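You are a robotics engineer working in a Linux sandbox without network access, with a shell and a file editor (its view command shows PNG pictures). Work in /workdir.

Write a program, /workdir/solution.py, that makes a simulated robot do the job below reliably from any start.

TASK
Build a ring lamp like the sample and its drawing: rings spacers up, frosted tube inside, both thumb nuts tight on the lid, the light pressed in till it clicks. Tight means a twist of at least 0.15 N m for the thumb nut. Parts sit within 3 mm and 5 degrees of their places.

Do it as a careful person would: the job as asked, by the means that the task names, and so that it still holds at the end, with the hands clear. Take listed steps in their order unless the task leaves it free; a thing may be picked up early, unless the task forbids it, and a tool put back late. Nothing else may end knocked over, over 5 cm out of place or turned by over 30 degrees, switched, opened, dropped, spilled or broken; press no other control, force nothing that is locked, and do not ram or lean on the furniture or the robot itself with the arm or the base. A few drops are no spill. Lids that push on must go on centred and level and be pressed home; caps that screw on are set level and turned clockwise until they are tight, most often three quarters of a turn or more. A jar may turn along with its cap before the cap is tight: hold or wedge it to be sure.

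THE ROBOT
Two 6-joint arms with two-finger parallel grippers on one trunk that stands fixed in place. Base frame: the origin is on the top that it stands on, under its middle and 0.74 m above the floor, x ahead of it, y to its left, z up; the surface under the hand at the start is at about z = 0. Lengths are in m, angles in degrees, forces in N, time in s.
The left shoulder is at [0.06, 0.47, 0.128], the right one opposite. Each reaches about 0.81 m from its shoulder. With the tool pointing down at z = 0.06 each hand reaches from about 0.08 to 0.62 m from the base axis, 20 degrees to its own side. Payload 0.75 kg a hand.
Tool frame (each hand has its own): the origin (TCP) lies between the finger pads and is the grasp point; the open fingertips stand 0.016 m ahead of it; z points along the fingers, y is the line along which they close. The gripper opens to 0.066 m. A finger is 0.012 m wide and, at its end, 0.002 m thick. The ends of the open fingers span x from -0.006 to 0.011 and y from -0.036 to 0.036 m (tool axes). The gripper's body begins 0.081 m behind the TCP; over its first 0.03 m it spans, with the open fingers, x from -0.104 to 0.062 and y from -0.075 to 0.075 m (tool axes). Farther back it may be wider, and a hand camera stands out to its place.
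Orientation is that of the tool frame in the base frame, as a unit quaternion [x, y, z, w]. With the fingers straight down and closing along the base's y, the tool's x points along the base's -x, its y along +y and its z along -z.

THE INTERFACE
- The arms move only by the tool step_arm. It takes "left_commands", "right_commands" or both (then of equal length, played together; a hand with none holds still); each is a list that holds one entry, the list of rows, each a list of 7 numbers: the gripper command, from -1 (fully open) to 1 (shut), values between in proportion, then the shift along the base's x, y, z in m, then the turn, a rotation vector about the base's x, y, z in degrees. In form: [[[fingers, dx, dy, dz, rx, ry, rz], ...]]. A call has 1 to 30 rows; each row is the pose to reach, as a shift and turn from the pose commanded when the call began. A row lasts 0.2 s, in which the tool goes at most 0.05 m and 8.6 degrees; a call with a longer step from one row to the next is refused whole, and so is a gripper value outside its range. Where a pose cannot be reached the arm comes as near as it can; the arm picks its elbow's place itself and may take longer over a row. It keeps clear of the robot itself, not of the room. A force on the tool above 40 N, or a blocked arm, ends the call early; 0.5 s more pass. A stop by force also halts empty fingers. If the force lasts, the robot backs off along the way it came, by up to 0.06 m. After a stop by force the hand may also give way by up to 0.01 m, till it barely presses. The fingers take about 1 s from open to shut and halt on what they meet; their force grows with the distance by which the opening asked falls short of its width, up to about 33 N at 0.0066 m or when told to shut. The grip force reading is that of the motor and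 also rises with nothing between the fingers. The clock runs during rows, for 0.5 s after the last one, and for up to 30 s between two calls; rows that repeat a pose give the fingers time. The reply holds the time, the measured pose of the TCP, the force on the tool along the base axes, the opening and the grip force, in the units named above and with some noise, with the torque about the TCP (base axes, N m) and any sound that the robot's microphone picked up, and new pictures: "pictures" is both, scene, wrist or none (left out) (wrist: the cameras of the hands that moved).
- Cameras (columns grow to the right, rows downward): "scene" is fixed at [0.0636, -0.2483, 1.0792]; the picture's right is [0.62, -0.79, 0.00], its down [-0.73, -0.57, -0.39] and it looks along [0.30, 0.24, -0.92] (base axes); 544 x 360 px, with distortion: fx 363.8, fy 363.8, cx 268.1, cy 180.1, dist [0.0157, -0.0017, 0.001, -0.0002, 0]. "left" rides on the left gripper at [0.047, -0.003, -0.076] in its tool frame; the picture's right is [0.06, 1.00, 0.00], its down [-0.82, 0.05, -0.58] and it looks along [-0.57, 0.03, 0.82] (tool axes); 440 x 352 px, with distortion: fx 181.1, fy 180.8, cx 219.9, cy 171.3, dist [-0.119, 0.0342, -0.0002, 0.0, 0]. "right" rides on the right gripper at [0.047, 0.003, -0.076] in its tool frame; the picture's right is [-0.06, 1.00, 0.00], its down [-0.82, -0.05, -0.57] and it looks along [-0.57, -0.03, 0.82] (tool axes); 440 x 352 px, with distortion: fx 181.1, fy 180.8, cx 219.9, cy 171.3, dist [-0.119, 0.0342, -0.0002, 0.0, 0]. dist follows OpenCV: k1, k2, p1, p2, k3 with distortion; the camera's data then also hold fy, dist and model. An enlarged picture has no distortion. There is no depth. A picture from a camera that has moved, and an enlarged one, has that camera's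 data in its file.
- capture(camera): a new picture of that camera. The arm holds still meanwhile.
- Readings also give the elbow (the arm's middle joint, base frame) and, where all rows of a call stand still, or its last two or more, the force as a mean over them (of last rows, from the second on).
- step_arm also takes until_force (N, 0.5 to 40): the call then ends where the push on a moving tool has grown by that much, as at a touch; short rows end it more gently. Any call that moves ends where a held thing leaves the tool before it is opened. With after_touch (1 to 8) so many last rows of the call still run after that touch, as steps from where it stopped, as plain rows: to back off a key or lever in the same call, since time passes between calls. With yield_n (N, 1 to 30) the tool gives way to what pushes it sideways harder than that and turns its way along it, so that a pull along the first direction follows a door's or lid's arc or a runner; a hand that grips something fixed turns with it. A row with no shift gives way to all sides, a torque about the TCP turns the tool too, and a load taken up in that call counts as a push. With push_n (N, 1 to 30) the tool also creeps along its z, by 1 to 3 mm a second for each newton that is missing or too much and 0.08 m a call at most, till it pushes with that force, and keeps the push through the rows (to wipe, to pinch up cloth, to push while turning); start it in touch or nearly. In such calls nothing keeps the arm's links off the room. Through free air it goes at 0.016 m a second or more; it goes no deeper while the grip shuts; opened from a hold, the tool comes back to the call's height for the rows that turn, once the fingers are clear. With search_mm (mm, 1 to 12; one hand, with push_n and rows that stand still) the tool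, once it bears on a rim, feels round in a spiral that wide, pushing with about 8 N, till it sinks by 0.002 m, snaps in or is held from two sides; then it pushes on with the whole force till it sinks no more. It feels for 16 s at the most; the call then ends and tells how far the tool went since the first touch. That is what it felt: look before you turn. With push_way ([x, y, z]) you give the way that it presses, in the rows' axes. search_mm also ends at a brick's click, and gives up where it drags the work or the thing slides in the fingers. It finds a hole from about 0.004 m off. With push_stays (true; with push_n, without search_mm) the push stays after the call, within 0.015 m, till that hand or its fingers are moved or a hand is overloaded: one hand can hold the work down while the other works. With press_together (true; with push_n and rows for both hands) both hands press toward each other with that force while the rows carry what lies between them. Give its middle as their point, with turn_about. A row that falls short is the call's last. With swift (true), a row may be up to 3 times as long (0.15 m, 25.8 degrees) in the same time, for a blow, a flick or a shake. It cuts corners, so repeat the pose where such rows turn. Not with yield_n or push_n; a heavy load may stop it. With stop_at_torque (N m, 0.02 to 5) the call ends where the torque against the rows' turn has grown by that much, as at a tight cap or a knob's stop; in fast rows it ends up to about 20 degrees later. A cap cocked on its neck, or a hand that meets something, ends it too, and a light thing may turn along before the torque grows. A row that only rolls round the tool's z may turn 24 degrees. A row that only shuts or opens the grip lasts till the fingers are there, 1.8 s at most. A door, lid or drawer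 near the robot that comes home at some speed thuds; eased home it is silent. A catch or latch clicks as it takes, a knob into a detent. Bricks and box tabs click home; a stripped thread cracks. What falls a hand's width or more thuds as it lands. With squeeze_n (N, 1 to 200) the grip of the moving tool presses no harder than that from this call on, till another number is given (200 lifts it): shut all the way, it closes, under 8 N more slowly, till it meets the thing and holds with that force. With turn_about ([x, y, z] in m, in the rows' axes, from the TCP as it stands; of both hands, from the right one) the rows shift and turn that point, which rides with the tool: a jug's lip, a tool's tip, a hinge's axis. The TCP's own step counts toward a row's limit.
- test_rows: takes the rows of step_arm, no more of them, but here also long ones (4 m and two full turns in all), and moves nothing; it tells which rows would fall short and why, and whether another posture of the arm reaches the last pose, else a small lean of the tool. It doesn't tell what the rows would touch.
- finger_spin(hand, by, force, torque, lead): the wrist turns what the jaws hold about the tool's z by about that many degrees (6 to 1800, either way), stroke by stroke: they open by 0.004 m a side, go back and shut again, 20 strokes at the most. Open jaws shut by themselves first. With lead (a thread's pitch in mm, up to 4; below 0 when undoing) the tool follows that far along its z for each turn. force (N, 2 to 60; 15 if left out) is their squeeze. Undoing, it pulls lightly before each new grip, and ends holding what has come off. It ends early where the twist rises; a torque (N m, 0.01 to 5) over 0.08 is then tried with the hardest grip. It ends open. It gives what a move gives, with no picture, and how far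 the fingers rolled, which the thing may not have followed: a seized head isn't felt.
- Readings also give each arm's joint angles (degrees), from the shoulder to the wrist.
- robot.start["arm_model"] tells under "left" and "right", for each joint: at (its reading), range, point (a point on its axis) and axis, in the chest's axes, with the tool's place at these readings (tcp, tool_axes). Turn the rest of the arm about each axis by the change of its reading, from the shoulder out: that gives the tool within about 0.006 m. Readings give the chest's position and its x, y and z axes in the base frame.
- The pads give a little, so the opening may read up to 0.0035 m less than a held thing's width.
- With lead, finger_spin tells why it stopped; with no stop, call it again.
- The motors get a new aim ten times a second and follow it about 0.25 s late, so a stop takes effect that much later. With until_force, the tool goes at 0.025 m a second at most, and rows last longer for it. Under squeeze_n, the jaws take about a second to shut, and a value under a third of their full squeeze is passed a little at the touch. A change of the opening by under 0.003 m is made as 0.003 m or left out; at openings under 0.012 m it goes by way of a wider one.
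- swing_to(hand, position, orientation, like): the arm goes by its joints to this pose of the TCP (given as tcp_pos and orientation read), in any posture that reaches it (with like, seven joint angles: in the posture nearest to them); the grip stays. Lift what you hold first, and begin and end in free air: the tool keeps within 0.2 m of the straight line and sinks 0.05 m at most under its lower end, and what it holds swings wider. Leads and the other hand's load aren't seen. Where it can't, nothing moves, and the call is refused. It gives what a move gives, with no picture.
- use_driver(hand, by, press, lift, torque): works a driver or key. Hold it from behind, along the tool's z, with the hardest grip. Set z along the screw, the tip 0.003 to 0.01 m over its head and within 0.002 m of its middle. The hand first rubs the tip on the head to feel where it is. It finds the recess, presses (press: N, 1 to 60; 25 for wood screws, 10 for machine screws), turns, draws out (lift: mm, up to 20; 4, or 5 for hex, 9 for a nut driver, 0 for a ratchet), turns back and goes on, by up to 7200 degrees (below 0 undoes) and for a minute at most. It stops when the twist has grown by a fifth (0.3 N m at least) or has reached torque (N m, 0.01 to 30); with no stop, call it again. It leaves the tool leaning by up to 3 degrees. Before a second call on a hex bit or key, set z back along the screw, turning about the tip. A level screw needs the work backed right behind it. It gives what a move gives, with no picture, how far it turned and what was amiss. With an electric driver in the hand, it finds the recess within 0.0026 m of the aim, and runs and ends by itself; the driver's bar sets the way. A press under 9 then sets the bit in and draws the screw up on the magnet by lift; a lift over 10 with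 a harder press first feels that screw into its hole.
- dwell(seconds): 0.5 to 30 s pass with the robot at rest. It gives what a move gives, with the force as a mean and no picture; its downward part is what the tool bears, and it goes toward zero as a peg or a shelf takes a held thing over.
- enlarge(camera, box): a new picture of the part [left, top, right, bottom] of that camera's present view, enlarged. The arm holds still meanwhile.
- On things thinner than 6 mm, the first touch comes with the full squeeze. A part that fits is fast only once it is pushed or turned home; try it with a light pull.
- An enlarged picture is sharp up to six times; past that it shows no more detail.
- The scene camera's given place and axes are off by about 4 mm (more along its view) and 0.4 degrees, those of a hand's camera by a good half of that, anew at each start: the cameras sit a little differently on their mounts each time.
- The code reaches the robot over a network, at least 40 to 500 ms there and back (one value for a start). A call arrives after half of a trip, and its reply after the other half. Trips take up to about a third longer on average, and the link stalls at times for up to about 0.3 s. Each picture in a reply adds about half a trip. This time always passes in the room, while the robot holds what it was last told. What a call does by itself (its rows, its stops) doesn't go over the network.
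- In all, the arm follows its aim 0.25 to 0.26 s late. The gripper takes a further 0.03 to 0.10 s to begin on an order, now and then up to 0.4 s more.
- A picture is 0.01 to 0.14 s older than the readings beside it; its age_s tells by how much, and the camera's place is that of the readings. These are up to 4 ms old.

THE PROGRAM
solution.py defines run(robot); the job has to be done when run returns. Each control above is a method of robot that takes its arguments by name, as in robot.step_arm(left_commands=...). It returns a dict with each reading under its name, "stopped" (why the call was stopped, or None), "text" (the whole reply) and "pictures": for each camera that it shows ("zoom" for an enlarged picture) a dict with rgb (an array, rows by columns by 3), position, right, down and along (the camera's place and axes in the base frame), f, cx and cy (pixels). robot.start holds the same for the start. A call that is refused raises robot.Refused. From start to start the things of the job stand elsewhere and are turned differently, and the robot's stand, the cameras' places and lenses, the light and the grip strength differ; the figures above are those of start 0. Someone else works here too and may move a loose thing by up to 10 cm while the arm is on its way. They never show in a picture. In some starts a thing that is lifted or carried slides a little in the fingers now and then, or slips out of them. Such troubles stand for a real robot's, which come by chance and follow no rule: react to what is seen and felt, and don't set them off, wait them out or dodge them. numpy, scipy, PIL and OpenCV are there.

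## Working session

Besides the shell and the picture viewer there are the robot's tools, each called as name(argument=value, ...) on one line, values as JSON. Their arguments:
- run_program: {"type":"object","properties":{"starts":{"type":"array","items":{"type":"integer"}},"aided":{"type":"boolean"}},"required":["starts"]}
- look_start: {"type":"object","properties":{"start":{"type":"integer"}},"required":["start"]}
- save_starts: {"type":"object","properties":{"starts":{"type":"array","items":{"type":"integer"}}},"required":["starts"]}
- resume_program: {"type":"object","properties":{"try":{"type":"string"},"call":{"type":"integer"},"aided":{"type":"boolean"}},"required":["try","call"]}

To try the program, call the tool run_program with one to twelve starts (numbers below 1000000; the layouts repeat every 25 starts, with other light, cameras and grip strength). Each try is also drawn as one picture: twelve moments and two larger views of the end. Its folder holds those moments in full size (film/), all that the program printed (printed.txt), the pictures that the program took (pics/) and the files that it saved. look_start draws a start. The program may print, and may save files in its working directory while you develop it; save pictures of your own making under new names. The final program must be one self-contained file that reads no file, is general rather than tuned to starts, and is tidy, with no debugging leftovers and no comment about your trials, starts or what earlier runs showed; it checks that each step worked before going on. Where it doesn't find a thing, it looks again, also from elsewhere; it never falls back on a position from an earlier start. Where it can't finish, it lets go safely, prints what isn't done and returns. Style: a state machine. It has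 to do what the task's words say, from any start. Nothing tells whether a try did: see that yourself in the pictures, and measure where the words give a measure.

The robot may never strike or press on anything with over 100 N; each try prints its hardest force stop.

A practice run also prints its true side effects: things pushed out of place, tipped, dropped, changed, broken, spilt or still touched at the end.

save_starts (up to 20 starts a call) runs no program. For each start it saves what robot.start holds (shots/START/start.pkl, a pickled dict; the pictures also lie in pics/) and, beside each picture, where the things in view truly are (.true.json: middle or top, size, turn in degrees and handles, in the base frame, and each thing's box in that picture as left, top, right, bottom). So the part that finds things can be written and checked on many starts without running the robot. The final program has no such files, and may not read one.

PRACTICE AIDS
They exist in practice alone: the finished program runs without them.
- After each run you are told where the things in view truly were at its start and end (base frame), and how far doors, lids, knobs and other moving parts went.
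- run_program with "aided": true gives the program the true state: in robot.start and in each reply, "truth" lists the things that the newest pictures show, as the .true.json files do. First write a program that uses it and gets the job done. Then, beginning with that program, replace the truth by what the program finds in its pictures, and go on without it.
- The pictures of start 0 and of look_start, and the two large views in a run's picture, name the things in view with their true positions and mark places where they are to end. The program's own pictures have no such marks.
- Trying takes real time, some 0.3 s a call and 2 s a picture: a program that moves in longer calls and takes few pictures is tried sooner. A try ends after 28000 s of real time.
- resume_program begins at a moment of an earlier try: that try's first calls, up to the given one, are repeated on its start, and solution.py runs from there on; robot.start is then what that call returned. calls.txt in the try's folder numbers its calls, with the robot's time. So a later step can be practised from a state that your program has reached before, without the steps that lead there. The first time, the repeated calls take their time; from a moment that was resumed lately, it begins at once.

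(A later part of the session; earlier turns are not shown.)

```bash
cd /workdir && ls && wc -l src/* && cat mk.sh mkfinal.sh && cat src/p5_job.py
```

```text
__pycache__
dev
mk.sh
mkfinal.sh
out
pics
runs
shots
solution.py
src
start0
   224 src/p1_base.py
   540 src/p2_vision.py
   169 src/p3_arm.py
   450 src/p4_plan.py
   663 src/p5_job.py
  2046 total
#!/bin/bash
# usage: mk.sh exp.py...  -> solution.py with dev wrapper
cd /workdir; cat src/p*.py dev/wrap.py "$@" > solution.py; python -m py_compile solution.py
#!/bin/bash
# the clean program -> solution.py
cd /workdir; { cat src/p*.py | grep -v '# dev$'; printf '\n\ndef run(robot):\n    Job(robot).run()\n'; } | python -c "
import sys,re
s=re.sub(r'\n{4,}','\n\n\n',sys.stdin.read()); open('solution.py','w').write(s)"; python -m py_compile solution.py && awk 'length>120{print FILENAME": "FNR": "length}' solution.py; python -m pyflakes solution.py 2>/dev/null; wc -l solution.py
# -------------------------------------------------------------------- the job

# Where the hands look from: x, y to the arm's own side, z, and yaw, roll and pitch in degrees.
STATIONS = [(0.26, 0.33, 0.22, 60, -25, -25), (0.26, 0.15, 0.22, 60, 25, -25), (0.26, 0.02, 0.25, 60, -15, 15),
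            (0.32, 0.05, 0.23, 0, 0, 0), (0.20, 0.19, 0.22, 15, -25, 25), (0.28, 0.25, 0.20, -60, 25, -25),
            (0.36, 0.11, 0.25, -120, 25, -25), (0.25, 0.04, 0.25, -150, -25, -25), (0.28, 0.24, 0.20, -165, 25, -25),
            (0.38, 0.33, 0.19, -135, -15, 25), (0.30, 0.45, 0.22, -30, 10, 20), (0.38, 0.42, 0.22, 0, 0, 0),
            (0.24, 0.52, 0.30, 70, 0, 0), (0.38, 0.50, 0.30, 165, 0, 0), (0.39, 0.14, 0.24, 170, 0, -20)]
PARKING, WAITING = (0.27, 0.40, 0.25), (0.25, 0.25, 0.3)
MEETING = (0.25, 0.0, 0.3)  # where one hand passes a part to the other
PATIENCE = 45  # so many states may pass before the next part has to sit in its place
LEAST_SHARE = 0.5
ELBOW_ROOM = 0.19
SPOTS = list(itertools.product(np.arange(0.16, 0.47, 0.02), np.arange(-0.46, 0.47, 0.02)))
NUT_GRIP, NUT_OPENING = np.array([0.001, 0, 0.0085]), 0.038
NUT_STROKE = 140 * DEG   # how far the wrist rolls to either side
NUT_STIFFNESS = 0.26     # N m for each radian past the seat
TIGHT_TWIST = 0.2        # N m; the 0.15 that is asked for, with a margin
ACROSS = np.array([1, 1, 0, 1, 1, 1])  # all of a twist but its height


def search_offset(count):
    """A small shift and turn, wider the more tries have failed."""
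    size = np.sqrt(max(count - 1, 0) / 8)
    return size * np.r_[0.0012 * heading(2.4 * count), 0, 0, DEG * np.sin(1.7 * count)]


class Job:
    """The state machine. Each state is a method that returns the next one."""

    def __init__(self, robot):
        self.robot = robot
        self.arms = [Arm(robot, hand) for hand in HANDS]
        self.loose = []            # the parts on the bench
        self.lamp = None           # the pose of the base's top
        self.lamp_seen_by = None   # the arm that measured it last
        self.done = 0              # how many parts sit in their places
        self.plan = None           # how the present part is moved
        self.held = None           # its pose in the tool's axes while it is held
        self.at_lamp = False       # whether it has been taken to the lamp
        self.fastened = False      # whether it has been tightened or pressed home
        self.astray = None         # its pose where it was seen on the lamp, but not in its seat
        self.bias = np.zeros(6)    # what is added to the aim in its strokes
        self.failed = []           # the plans for it that came to nothing
        self.tours = 0
        self.patience = PATIENCE

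    def run(self):
        state = self.survey
        state = getattr(self, "first", state)  # dev
        while state and self.patience > 0:
            self.patience -= 1
            state = self.attempt(state)
        if state:
            self.attempt(self.recover)
        if self.done < len(STEPS):
            print("Not done: these parts are not in place:", ", ".join(step.kind for step in STEPS[self.done:]))

    def attempt(self, state):
        enter(self, state)  # dev
        try:
            return state()
        except (Setback, self.robot.Refused) as setback:
            print(f"Setback: {setback}")
            note("SETBACK", setback)  # dev
            self.failed += [self.plan] if self.plan and self.plan not in self.failed else []
            return self.recover

    # What is known of the bench.

    @property
    def step(self):
        return STEPS[self.done]

    @property
    def seat(self):
        return self.lamp @ self.step.pose

    @property
    def built(self):
        return [Part("base", self.lamp)] + [Part(s.kind, self.lamp @ s.pose) for s in STEPS[:self.done]]

    @property
    def lamp_points(self):
        return np.concatenate([points_of(part) for part in self.built])

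    def obstacles(self, but):
        return np.concatenate([FIXTURES] + [points_of(part) for part in self.built + self.loose if part is not but])

    # Looking.

    def tour(self):
        """Look over the bench with one hand after the other, each time from other places."""
        shift, sightings = min(self.tours, 1) * 0.02 * heading(2.4 * self.tours), []
        self.tours += 1
        for arm in self.arms:
            for station in STATIONS:
                pose = arm.station(*station)
                view = arm.look_from(pose.shifted(shift) if strain(arm, [pose.shifted(shift)]) < np.inf else pose)
                sightings.append(Sighting(arm.chain, view.q, view, {}))
            self.park(arm)
        return sightings

    def take_stock(self, views):
        """Note the loose parts that the pictures show, and the base while it is bare."""
        for view in views if self.done else ():
            view.hide(self.lamp_points)
        found = recognise(views, {step.kind for step in STEPS[self.done:]} | (set() if self.done else {"base"}))
        self.loose = [part for part in found if part.kind != "base"]
        if not self.done:
            base = next((part.pose for part in found if part.kind == "base"), None)
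            if not base:
                raise Setback("the base is not to be seen")
            self.lamp = base if base.R[1, 0] > 0 else base @ level(0, 0, 0, np.pi)

    def look_at_lamp(self, steps):
        """Two pictures of the lamp's top from different sides."""
        arm = self.plan.arm
        top = self.lamp.place(max((step.pose.p[2] for step in steps if step.kind != "tube"), default=0) * UP)
        bearing = np.arctan2(*(arm.chain.shoulder - top)[1::-1])
        arm.ask_opening(FULL_OPENING)
        views = []
        for side in (-1, 1):
            poses = [viewpoint(arm, top, bearing + side * arm.side * swing * DEG, tip * DEG, distance)
                     for swing in (40, 25, 10) for tip in (30, 40, 50) for distance in (0.17, 0.2, 0.23, 0.27, 0.3)]
            poses = (pose for pose in poses if pose.p[2] > SAFE_HEIGHT + 0.005 and strain(arm, [pose]) < np.inf)
            views.append(arm.look_from(next(poses, arm.station(*STATIONS[2]))))
        return views

    def locate_lamp(self, views, *choices):
        """Measure where the lamp stands with one of these sets of parts on it. Tells whether it was seen so."""
        best = Fit(self.lamp, 0.0, 0)
        for far, steps in itertools.product((False, True), choices):
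            fit = fit_lamp(views, steps, self.lamp, far)
            note("lamp", self.lamp.twist_to(fit.pose) * U, round(fit.share, 2), fit.count, tr(self, "x"), round(fit.pose.yaw / DEG - 180, 1))  # dev
            for i, v in enumerate(views): overlay(f"lamp{self.done}_{i}", v, [(lamp_outline(steps), fit.pose)])  # dev
            best = fit if fit.share > best.share and fit.count > 100 else best
            if best.share > LEAST_SHARE:
                break
        if best.share > 0.42:
            self.lamp_seen_by = self.plan.arm if apart(best.pose.p, self.lamp.p) < 0.03 else None
            self.lamp = best.pose
        return best.share > 0.42

    def measure(self, view):
        """See how the part lies in the fingers, and leave it out of the picture."""
        kind = self.plan.part.kind
        fit = fit_held(view, kind, view.tool @ self.held)
        note("in hand", (view.tool @ self.held).twist_to(fit.pose) * U, round(fit.share, 2), fit.count)  # dev
        overlay(f"held{self.done}", view, [(OUTLINES[kind], fit.pose)] + [(TUBE_END, fit.pose @ level(0, 0, -TUBE_LENGTH))] * (kind == "tube"))  # dev
        if fit.share < 0.28:
            raise Setback(f"the {kind} is not seen in the fingers")
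        self.held = view.tool.inverse() @ fit.pose
        view.hide(fit.pose.place(drum_points(RADIUS[kind] + 0.002, HEIGHT[kind])))
        return view

    # Planning.

    def best_plan(self, parts, destination, grasps=GRASPS, origin=route_from_bench):
        """The cheapest way to take one of these parts to where destination(arm, part, grasp) leads, or None."""
        plans = []
        for part, arm in itertools.product(parts, self.arms):
            obstacles = self.obstacles(but=part)
            for grasp in grasps[part.kind]:
                if any(plan.cost < grasp.cost for plan in plans):
                    break
                source = origin(arm, part.kind, turns_of(part.kind, part.pose), grasp, obstacles)
                target = destination(arm, part, grasp) if source.way else source
                doubt = sum(0.3 + (plan.grasp is grasp) for plan in self.failed if plan.arm is arm)
                plans += [Plan(arm, part, grasp, source, target, doubt)] if target.way else []
        return min(plans, key=lambda plan: plan.cost, default=None)

    def to_lamp(self, arm, part, grasp):
        if not part.pose.upright or grasp.cost > 3.9:
            return NO_ROUTE
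        return route_to_lamp(arm, self.step, self.lamp, grasp, self.lamp_points)

    def to_other_hand(self, arm, part, grasp):
        """The route to where the part's top faces the other hand."""
        hand, obstacles, best = Shape.of_hand(grasp.opening), self.obstacles(but=part), NO_ROUTE
        for angle in range(0, 360, 45):
            pose = Pose(MEETING, turn((arm.side * np.pi / 2, 0, 0)) @ turn(angle * DEG * UP))
            way = [pose @ grasp.tool]
            cost = strain(arm, way) + crowding(hand.clearance(way, obstacles))
            best = Route(pose, way, cost) if cost < best.cost else best
        return best

    def to_free_spot(self, arm, part, grasp):
        """The route to the roomiest place in this arm's reach, best clear of the lamp and of far parts' ways out."""
        obstacles = self.obstacles(but=part)
        lanes = [points_of(other) - (0.1, 0, 0) for other in self.loose if other.pose.p[0] > 0.48 and other is not part]
        for reach, berth, taken in ((0.45, ELBOW_ROOM + 0.02, [obstacles, *lanes]), (0.54, 0.15, [obstacles])):
            spots = np.array([spot for spot in SPOTS
                              if 0.25 < apart(spot, arm.chain.shoulder) < reach and apart(spot, self.lamp.p) > berth])
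            room = cKDTree(np.concatenate(taken)[:, :2]).query(spots)[0] - RADIUS[part.kind]
            poses = [level(*spots[np.argmax(room)], HEIGHT[part.kind], angle * DEG) for angle in range(0, 360, 15)]
            route = route_from_bench(arm, part.kind, poses, grasp, obstacles) if room.max() > 0.02 else NO_ROUTE
            if route.way or (part.kind == "light" and part.pose.upright):
                break
        return route

    # Handling.

    def park(self, arm):
        arm.ask_opening(FULL_OPENING)
        if apart(arm.tool.p, arm.station(*PARKING).p) > 0.02:
            arm.travel(arm.station(*PARKING), speed=0.2)
            arm.swing(arm.joints(arm.station(*PARKING)))

    def make_way(self):
        for arm in self.arms:
            if arm is not self.plan.arm:
                self.park(arm)

    def set_down(self, route):
        """Stand the held part on the bench and draw the hand away."""
        arm, target, back = self.plan.arm, route.pose @ self.held.inverse(), route.back
        arm.travel(*route.way[::-1], target.shifted(HOVER * back), target.shifted(0.015 * back))
        arm.settle(target.shifted(0.015 * back), 0.003, 2)
        arm.slide((target.p[2] - 0.002 - arm.tool.p[2]) / back[2] * back)
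        arm.set_fingers(self.plan.grasp.opening)
        self.held, self.at_lamp = None, False
        arm.slide(HOVER * back)
        arm.move(*route.way)

    def mouth(self):
        """Where the present part meets the lamp, turned as planned."""
        return min(turns_of(self.step.kind, self.lamp @ mouth_of(self.step)),
                   key=lambda pose: np.linalg.norm(pose.twist_to(self.plan.target.pose)))

    def stroke(self, mouth, end, lift=0.0, **options):
        """Lower the held part to this height over its mouth, after lifting it if asked. Returns how it then lies."""
        arm = self.plan.arm
        target = mouth @ self.held.inverse()
        start = arm.chain.actual(arm.goal).p[2] - target.p[2] + lift
        aims = [arm.aim.shifted(lift * UP)] * 2 if lift else []
        for height in np.linspace(start, end, int(abs(start - end) / 0.003) + 2)[0 if lift else 1:]:
            arm.goal = arm.chain.solve(target.shifted(height * UP), arm.goal, bounded=False)[0]
            aims.append(arm.aim_for(arm.goal).nudged(self.bias))
        arm.play(aims + aims[-1:], **options)
        miss = mouth.twist_to(arm.tool @ self.held)
        note("stroke", round(end * 1e3, 1), round(lift * 1e3), miss * U, self.bias * U, arm.force)  # dev
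        return miss

    def take_aim(self, mouth):
        """Learn in free air by how much the arm misses when it comes down."""
        self.bias = np.zeros(6)
        for gain, lift in ((0.9, 0), (0.6, 0.014)):
            self.bias -= gain * (self.stroke(mouth, 0.009, lift) - (0, 0, 0.009, 0, 0, 0))

    def enter(self, mouth, depth):
        """Feel the held part into its mouth by light strokes, till it sinks by half this depth."""
        arm = self.plan.arm
        self.take_aim(mouth)
        for tried in range(9 if self.step.kind == "tube" else 18):
            aim = mouth.nudged(search_offset(tried))
            miss = self.stroke(aim, -depth)
            if miss[2] > -depth / 2 and abs(miss[2]) > 0.001 and np.hypot(*miss[:2]) < 0.0015:
                self.bias[2] = max(self.bias[2] - max(miss[2], 0.003), -0.01)
                miss = self.stroke(aim, -depth)
            if miss[2] < -depth / 2 and (self.step.kind in DRUMS or self.on_both_rods(mouth)):
                return miss
            self.bias -= 0.6 * miss * ACROSS
            arm.slide(0.02 * UP, rest=2, pictures="wrist")
            self.measure(arm.view())
        raise Setback(f"the {self.step.kind} does not go in")

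    def on_both_rods(self, mouth):
        """Whether both holes of the held plate are seen below the rods' tips.

        On one rod it turns in the fingers and may jam. It is then left hanging, to be taken with a better grasp.
        """
        view = self.measure(self.plan.arm.look())
        pose = mouth.inverse() @ view.tool @ self.held
< truncated lines 301-408 >
...ext part, the arm and the grasp.

        A light that the growing lamp would wall in, a part that lies badly or one that is in the way
        is first moved to a free spot. One whose top can't be reached goes there by way of the other hand.
        """
        if self.done == len(STEPS):
            return self.finish
        parts = [part for part in self.loose if part.kind == self.step.kind]
        if not parts:
            self.patience, self.at_lamp = self.patience - PATIENCE // 4, bool(self.plan)
            raise Setback(f"no {self.step.kind} is to be seen")
        walled_in = [part for part in self.loose if part.kind == "light" and self.done < 4
                     and (apart(part.pose.p, self.lamp.p) < ELBOW_ROOM or part.pose.p[0] > FAR_X)]
        neighbours = [other for other in self.loose if apart(other.pose.p, parts[0].pose.p) < 0.2]
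        plan = (self.best_plan(walled_in, self.to_free_spot) or self.best_plan(parts, self.to_lamp)
                or self.best_plan(parts, self.to_free_spot)
                or self.best_plan(parts, self.to_other_hand, GRASPS_FROM_BELOW)
                or self.best_plan(neighbours, self.to_free_spot))
        if not plan:
            raise Setback(f"the {self.step.kind} lies where no hand can take it")
        self.plan, self.fastened = plan, False
        note("plan", plan.arm.hand, plan.part.kind, pp(plan.grasp.tool), plan.target.pose.p, np.array([plan.grasp.cost, plan.source.cost, plan.target.cost]))  # dev
        self.make_way()
        return self.inspect if plan.to_lamp and self.lamp_seen_by is not plan.arm else self.pick

    def inspect(self):
        """Measure where the lamp stands, with the arm that is to bring the next part."""
        steps = STEPS[:self.done]
        if not self.locate_lamp(self.look_at_lamp(steps), steps):
            raise Setback("the lamp is not to be seen")
        return self.pick if self.lamp_seen_by else self.choose

    def pick(self):
        """Look at the part twice on the way down, take it and lift it."""
        arm, part, grasp, source = self.plan.arm, self.plan.part, self.plan.grasp, self.plan.source
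        arm.ask_opening(grasp.opening)
        pose = source.pose
        arm.travel(*source.way[::-1], (pose @ grasp.tool).shifted(HOVER * source.back), rest=3, pictures="wrist")
        for closer in (True, False):
            fit = fit_loose([arm.view()], part.kind, pose, 0.008)
            note("before", pose.twist_to(fit.pose) * U, round(fit.share, 2), fit.count)  # dev
            overlay(f"look{self.done}", arm.view(), [(OUTLINES[part.kind] if fit.pose.upright or part.kind not in DRUMS else body_outline(part.kind), fit.pose)])  # dev
            if fit.share < (LEAST_SHARE if pose.upright else 0.35):
                arm.move(*source.way)
                raise Setback(f"the {part.kind} is not where it was")
            if np.linalg.norm(pose.twist_to(fit.pose)[3:]) > 6 * DEG:
                arm.move(*source.way)
                part.pose = fit.pose
                return self.choose
            pose = fit.pose
            if closer:
                arm.move((pose @ grasp.tool).shifted(0.02 * source.back), rest=3, pictures="wrist")
        if not self.take_hold(self.plan, pose @ grasp.tool, pose, source.back):
            arm.move(*source.way)
            raise Setback(f"the fingers did not close on the {part.kind}")
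        self.loose.remove(part)
        arm.slide(0.02 * source.back)
        arm.move(*source.way)
        return self.hand_over if grasp.from_below else self.bring if self.plan.to_lamp else self.shift

    def hand_over(self):
        """Pass a part that is held from below to the other hand, which takes it by its top, crosswise."""
        giver, part, opening = self.plan.arm, self.plan.part, self.plan.grasp.opening
        taker = next(arm for arm in self.arms if arm is not giver)
        giver.travel(giver.station(*WAITING), *self.plan.target.way)
        options = [(grasp.cost + strain(taker, [pose @ grasp.tool]), pose, grasp)
                   for pose in turns_of(part.kind, giver.tool @ self.held) for grasp in GRASPS[part.kind]
                   if grasp.cost < 2 and abs((pose @ grasp.tool).R[:, 1] @ giver.tool.R[:, 1]) < 0.14]
        _, pose, grasp = min(options, key=lambda option: option[0])
        back, route = pose.R[:, 2], self.to_free_spot(taker, part, grasp)
        if not route.way:
            raise Setback(f"there is no room to set the {part.kind} down")
        taker.ask_opening(grasp.opening)
        taker.travel(taker.station(*WAITING), (pose @ grasp.tool).shifted(2 * HOVER * back))
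        self.close_in(Plan(taker, part, grasp, route, route, 0), pose)
        giver.set_fingers(opening)
        for arm in (giver, taker):
            arm.slide(2 * HOVER * back * (1 if arm is taker else -1))
            arm.travel(arm.station(*WAITING))
        self.make_way()
        return self.shift

    def shift(self):
        """Set the part down on its free spot."""
        arm, route = self.plan.arm, self.plan.target
        self.measure(arm.look_from(route.way[-1]))
        self.set_down(route)
        self.loose.append(Part(self.plan.part.kind, route.pose))
        return self.choose

    def bring(self):
        """Carry the part over its place and measure it in the hand, with the lamp where that shows beside it."""
        arm, kind, way = self.plan.arm, self.step.kind, self.plan.target.way
        self.at_lamp, arm.snapped = True, False
        view = self.measure(arm.look_from(way[-1]))
        if kind in PLATE_RADIUS:
            return self.thread
        fit = fit_pose([view], lamp_outline(STEPS[:self.done]), self.lamp, FLAT)
        note("lamp", self.lamp.twist_to(fit.pose) * U, round(fit.share, 2), fit.count)  # dev
        overlay(f"beside{self.done}", view, [(lamp_outline(STEPS[:self.done]), fit.pose)])  # dev
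        if fit.share > LEAST_SHARE and fit.count > 30:
            self.lamp = fit.pose
        if kind == "nut":
            tip = level(*self.seat.p[:2], BASE_TOP + ROD_LENGTH)
            fit = fit_pose([view], {"colour": ROD_END}, tip, FLAT, 0.003)
            note("tip", (fit.pose.p - tip.p) * 1e3, round(fit.share, 2))  # dev
            self.lamp = self.lamp.shifted((fit.share > 0.6) * (fit.pose.p - tip.p))
        arm.move(way[0])
        return self.sink if kind == "tube" else self.set_on

    def thread(self):
        """Thread a ring or the lid onto the rods, and lower it as far as the hand can follow."""
        mouth = self.mouth()
        self.enter(mouth, 0.007)
        self.stroke(mouth, self.floor(mouth, self.held))
        if not self.on_both_rods(mouth):
            raise Setback(f"the {self.step.kind} does not slide down the rods")
        self.let_go()
        return self.check

    def retrieve(self):
        """Take a plate that lies or hangs crookedly on the lamp. Level it, which frees it, and lift it off the rods."""
        plan = self.best_plan([Part(self.step.kind, self.astray)], self.to_free_spot, origin=route_off_lamp)
        if not plan:
            raise Setback(f"the {self.step.kind} lies on the lamp where no hand can take it")
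        note("plan", plan.arm.hand, plan.part.kind, pp(plan.grasp.tool), plan.target.pose.p, np.array([plan.grasp.cost, plan.source.cost, plan.target.cost]))  # dev
        arm, source = plan.arm, plan.source
        self.plan, plan.source, self.lamp_seen_by = plan, plan.target, None
        self.make_way()
        arm.ask_opening(plan.grasp.opening)
        arm.travel(*source.way)
        self.close_in(plan, source.pose)
        twist = arm.tool.twist_to(straightened(self.step.kind, arm.tool @ self.held) @ self.held.inverse())
        arm.play([arm.aim_for(arm.q).nudged(share * twist) for share in eased(10)])
        arm.goal = arm.q
        arm.rise(source.way[0].p[2])
        return self.shift

    def sink(self):
        """Lower the tube through the rings. Where its foot lands on one, lift it and try a little aside.

        Where that doesn't help, it is lifted out to be measured anew.
        """
        arm, mouth = self.plan.arm, self.mouth()
        aim, floor, stalls = mouth, self.floor(mouth, self.held), 0
        height = (arm.tool @ self.held).p[2] - mouth.p[2] + 0.003
        miss = self.enter(mouth, 0.008) if height > 0 else self.stroke(mouth, height, 0.012)
        height = deepest = min(height, -0.008)
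        while miss[2] > floor + 0.001 and stalls < 6:
            self.bias -= 0.6 * miss * ACROSS
            before, height = miss[2], height - 0.006
            miss = self.stroke(aim, height)
            if miss[2] < deepest - 0.004:
                deepest, stalls = miss[2], 0
            if before - miss[2] < 0.0015:
                stalls, height = stalls + 1, height + 0.009
                aim = mouth.shifted(0.0008 * np.sqrt(stalls) * heading(2.4 * stalls))
                miss = self.stroke(aim, height, 0.02)
        if min(deepest, miss[2]) > floor + 0.008:
            arm.rise(self.plan.target.way[0].p[2])
            return self.bring
        self.let_go()
        return self.check

    def reseat(self):
        """Take hold of the tube where it stands on the edge of a ring. Its top then leans away from that edge."""
        arm, grasp, mouth = self.plan.arm, self.plan.grasp, self.mouth()
        offset = (self.astray.p - mouth.p) * (1, 1, 0)
        lean = cross(UP, offset + (RING_BORE - TUBE_RADIUS) * unit(offset)) / TUBE_LENGTH
        pose = Pose(self.astray.p, turn(lean) @ mouth.R)
        target = raised(pose, mouth.p[2] + self.floor(mouth, grasp.tool.inverse())) @ grasp.tool
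        arm.ask_opening(grasp.width + 0.012)
        arm.travel(raised(target.shifted(HOVER * UP), SAFE_HEIGHT), target.shifted(0.02 * UP))
        if not self.take_hold(self.plan, target, pose):
            raise Setback("the fingers did not close on the tube")
        return self.sink

    def set_on(self):
        """Set a nut on the tip of its rod, or the light into the lid."""
        self.enter(self.mouth(), 0.0045)
        self.let_go()
        return self.screw if self.step.kind == "nut" else self.press

    def screw(self):
        """Run the nut down its rod stroke by stroke, till it sits on the lid and the wrist feels it tight."""
        arm = self.plan.arm = min(self.arms, key=lambda arm: (round(apart(arm.chain.shoulder, self.seat.p), 2),
                                                              arm is not self.plan.arm))
        nut, frictions, twists = Part("nut", self.seat.shifted(0.004 * UP)), [], []

        def above(height):
            return upright_over(arm, np.r_[nut.pose.p[:2], self.seat.p[2] + height], NUT_GRIP)

        note("lean", round(above(0).tilt / DEG), arm.hand)  # dev
        self.make_way()
        arm.ask_opening(NUT_OPENING)
        arm.travel(above(0.045), above(0.02))
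        arm.settle(above(0.02), 0.002, 3)
        arm.slide((self.seat.p[2] + 0.001 - arm.tool.place(NUT_GRIP)[2]) * UP)
        arm.ease(NUT_OPENING)
        self.fastened = False
        while not self.fastened and len(frictions) < 14:
            frictions.append(arm.roll(-NUT_STROKE, pictures="wrist"))
            gripped = self.grip_nut(nut)
            low = nut.pose.p[2] < self.seat.p[2] + 0.0016
            self.fastened = gripped and self.turn_nut(twists if low else [], np.median(frictions)) and low
            arm.ease(NUT_OPENING)
            nut.pose = level(*arm.tool.place(NUT_GRIP)[:2], nut.pose.p[2])
        arm.move(above(0.02), above(0.045))
        arm.swing(arm.goal)
        return self.check

    def press(self):
        """Press the light home with two fingertips beside its spot."""
        arm, tips = self.plan.arm, np.array([PAD_MIDDLE, 0, FINGERTIP])
        pose = upright_over(arm, self.seat.p + 0.02 * UP, tips, 45 * DEG)
        arm.ask_opening(0.02)
        arm.move(pose.shifted(0.02 * UP))
        arm.settle(pose, 0.001)
        for force in (12, 20, 29):
            arm.play([arm.aim] * 15, push_n=force, push_way=[0, 0, -1])
            note("pressed", force, (arm.tool.place(tips) - self.seat.p) * 1e3, arm.force, arm.snapped)  # dev
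            if arm.snapped:
                break
        self.fastened = arm.snapped or self.patience < PATIENCE / 2
        arm.goal, arm.aim = arm.q, arm.aim_for(arm.q)
        arm.rise(SAFE_HEIGHT + 0.02)
        arm.swing(arm.goal)
        return self.check

    def check(self):
        """See whether the part sits in its place, and fasten it again where it does not."""
        kind, steps = self.step.kind, STEPS[:self.done + 1]
        views = self.look_at_lamp(steps)
        self.locate_lamp(views, steps, steps[:-1])
        fit = fit_placed(views, self.step, self.lamp)
        miss = self.seat.twist_to(fit.pose)
        note("placed", miss * U, round(fit.share, 2), fit.count)  # dev
        overlay(f"placed{self.done}", views[0], [(OUTLINES[kind], fit.pose)])  # dev
        there = fit.share > LEAST_SHARE and np.hypot(*miss[:2]) < 0.01
        seated = (there and np.hypot(*miss[:2]) < 0.003 and fit.pose.tilt < 4 * DEG
                  and -0.005 < miss[2] < (0.005 if kind == "tube" else 0.0025))
        if there and kind in ("nut", "light") and not (seated and self.fastened):
            return self.screw if kind == "nut" else self.press
        if there and kind == "tube" and not seated:
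            self.astray = fit.pose
            return self.reseat
        if kind in PLATE_RADIUS and not seated:
            fit = fit_astray(views, self.step, self.lamp)
            note("astray", pp(self.lamp.inverse() @ fit.pose), round(fit.share, 2), fit.count)  # dev
            for i, v in enumerate(views): overlay(f"astray_{i}", v, [(OUTLINES[kind], fit.pose)])  # dev
            if fit.share > 0.42 and fit.count > 60:
                self.astray = fit.pose
                return self.retrieve
        self.at_lamp = False
        if not seated:
            raise Setback(f"the {kind} is not in its place")
        self.done, self.patience, self.failed = self.done + 1, PATIENCE, []
        return self.choose

    def recover(self):
        """Draw the hands back, and return what they hold to the bench."""
        self.lamp_seen_by = None
        for arm in self.arms:
            if self.held and arm is self.plan.arm and arm.opening > 0.008:
                arm.rise(self.plan.target.way[-1].p[2])
                arm.swing(arm.goal)
                with suppress(Setback):
                    view = arm.look_from(self.plan.source.way[-1])
                    if not self.plan.grasp.from_below:
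                        self.measure(view)
                self.set_down(self.plan.source)
            else:
                arm.set_fingers(arm.opening + 0.012, 4)
                arm.rise(SAFE_HEIGHT)
                arm.swing(arm.goal)
            self.park(arm)
        self.held = None
        return self.check if self.at_lamp else self.search if self.lamp else self.survey

    def finish(self):
        for arm in self.arms:
            self.park(arm)
```

```bash
cd /workdir && sed -n 296,412p src/p5_job.py && ./mkfinal.sh && ./mk.sh dev/x2.py && echo built
```

```text
        arm.set_fingers(0, squeeze_n=25 if plan.part.kind == "tube" else 200)
        note("opening", arm.opening, round(grasp.width, 4), target.twist_to(arm.tool) * U)  # dev
        if abs(arm.opening - grasp.width) > 0.005:
            arm.set_fingers(grasp.opening)
            arm.slide(HOVER * back)
            return False
        self.plan, self.held = plan, arm.tool.inverse() @ pose
        self.held.p[1] = grasp.tool.inverse().p[1]
        return True

    def close_in(self, plan, pose):
        """Take a part that is not on the bench. The hand comes along its axis and looks at it twice on the way."""
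        arm, back = plan.arm, pose.R[:, 2]
        for gap in (HOVER, 0.02):
            arm.move((pose @ plan.grasp.tool).shifted(gap * back), rest=3, pictures="wrist")
            fit = fit_held(arm.view(), plan.part.kind, pose)
            note("close", pose.twist_to(fit.pose) * U, round(fit.share, 2), fit.count, arm.force)  # dev
            overlay(f"close", arm.view(), [(OUTLINES[plan.part.kind], fit.pose)])  # dev
            pose = fit.pose if fit.share > 0.4 else pose
        if not self.take_hold(plan, pose @ plan.grasp.tool, pose, back):
            raise Setback(f"the fingers did not close on the {plan.part.kind}")

    def let_go(self):
        arm = self.plan.arm
        arm.set_fingers(self.plan.grasp.width + 0.012)
        self.held = None
        arm.rise(SAFE_HEIGHT)

    def grip_nut(self, nut):
        """Centre the fingers on a nut by the last picture and shut them. Its pose is brought up to date."""
        arm = self.plan.arm
        fit = seek([arm.view()], OUTLINES["nut"], nut.pose, [0.01, 0.01, 0.0015, 1e-6, 1e-6, 1e-6], 0.012)
        note("nut", self.seat.twist_to(fit.pose)[:3] * 1e3, round(fit.share, 2), tr(self))  # dev
        overlay(f"nut{self.done}", arm.view(), [(OUTLINES["nut"], fit.pose)])  # dev
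        if fit.share < LEAST_SHARE:
            raise Setback("the nut is not seen on its rod")
        nut.pose, point = fit.pose, np.r_[fit.pose.p[:2], self.seat.p[2] - 0.002]
        axes = turn(cross(arm.tool.R[:, 2], upright_over(arm, point, NUT_GRIP).R[:, 2])) @ arm.tool.R
        arm.settle(Pose(point - axes @ NUT_GRIP, axes), 0.001, 4)
        arm.ease(0, squeeze_n=200)
        return abs(arm.opening - 2 * NUT_RADIUS) < 0.004

    def turn_nut(self, twists, friction):
        """Make one stroke, in turns that get shorter as the twists grow. Tells whether the nut is tight.

        The hand bears lightly on the nut, so that its thread takes and the lamp keeps still. Where the lamp
        turns along all the same, a lesser twist that is felt again and again will do. The stroke ends as soon
        as the opening tells that the fingers ride up on the nut's corners or slide off it.
        """
        arm, angle = self.plan.arm, -NUT_STROKE
        arm.move(arm.tool.shifted(-0.008 * UP))
        narrowest = arm.opening
        while angle < NUT_STROKE - 3 * DEG and 2 * NUT_RADIUS - 0.0032 < arm.opening < narrowest + 0.0006:
            narrowest = min(narrowest, arm.opening)
            angle += np.clip((TIGHT_TWIST - max(twists, default=0)) / NUT_STIFFNESS, 5 * DEG, 40 * DEG)
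            twists.append(arm.roll(min(angle, NUT_STROKE)) - friction)
            note("   twist", round(angle / DEG), round(twists[-1], 2), round(friction, 3), arm.opening, round(arm.tool.place(NUT_GRIP)[2] * 1e3 - self.seat.p[2] * 1e3, 1), [t[1] for t in tr(self)])  # dev
            if np.sum(np.greater(twists, TIGHT_TWIST)) >= 3 or np.sum(np.greater(twists, 0.85 * TIGHT_TWIST)) >= 7:
                return True
        return False

    # The states.

    def survey(self):
        """Learn the arms' errors and find the parts."""
        for arm in self.arms:
            arm.chain.errors = np.zeros(len(Chain.SPREAD))
            arm.swing(arm.joints(arm.station(*PARKING)))
        sightings = self.tour()
        share = calibrate([arm.chain for arm in self.arms], sightings)
        note("calibration", share, *[arm.chain.errors[:6] / DEG for arm in self.arms])  # dev
        if share < 0.7:
            raise Setback("the arms' errors could not be learnt")
        self.take_stock([s.view for s in sightings])
        return self.choose

    def search(self):
        """Find the loose parts anew, also those that have fallen."""
        views = [s.view for s in self.tour()]
        self.take_stock(views)
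        for kind in Counter(step.kind for step in STEPS[self.done:]) - Counter(part.kind for part in self.loose):
            known = [part for part in self.loose if kind in DRUMS or part.kind == kind]
            self.loose += recognise_fallen(views, kind, known)
        return self.choose

    def choose(self):
        """Choose the next part, the arm and the grasp.

        A light that the growing lamp would wall in, a part that lies badly or one that is in the way
        is first moved to a free spot. One whose top can't be reached goes there by way of the other hand.
        """
        if self.done == len(STEPS):
            return self.finish
        parts = [part for part in self.loose if part.kind == self.step.kind]
        if not parts:
            self.patience, self.at_lamp = self.patience - PATIENCE // 4, bool(self.plan)
            raise Setback(f"no {self.step.kind} is to be seen")
        walled_in = [part for part in self.loose if part.kind == "light" and self.done < 4
                     and (apart(part.pose.p, self.lamp.p) < ELBOW_ROOM or part.pose.p[0] > FAR_X)]
        neighbours = [other for other in self.loose if apart(other.pose.p, parts[0].pose.p) < 0.2]
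        plan = (self.best_plan(walled_in, self.to_free_spot) or self.best_plan(parts, self.to_lamp)
                or self.best_plan(parts, self.to_free_spot)
                or self.best_plan(parts, self.to_other_hand, GRASPS_FROM_BELOW)
                or self.best_plan(neighbours, self.to_free_spot))
        if not plan:
            raise Setback(f"the {self.step.kind} lies where no hand can take it")
        self.plan, self.fastened = plan, False
        note("plan", plan.arm.hand, plan.part.kind, pp(plan.grasp.tool), plan.target.pose.p, np.array([plan.grasp.cost, plan.source.cost, plan.target.cost]))  # dev
        self.make_way()
        return self.inspect if plan.to_lamp and self.lamp_seen_by is not plan.arm else self.pick

    def inspect(self):
        """Measure where the lamp stands, with the arm that is to bring the next part."""
        steps = STEPS[:self.done]
        if not self.locate_lamp(self.look_at_lamp(steps), steps):
            raise Setback("the lamp is not to be seen")
        return self.pick if self.lamp_seen_by else self.choose
2015 solution.py
built
```

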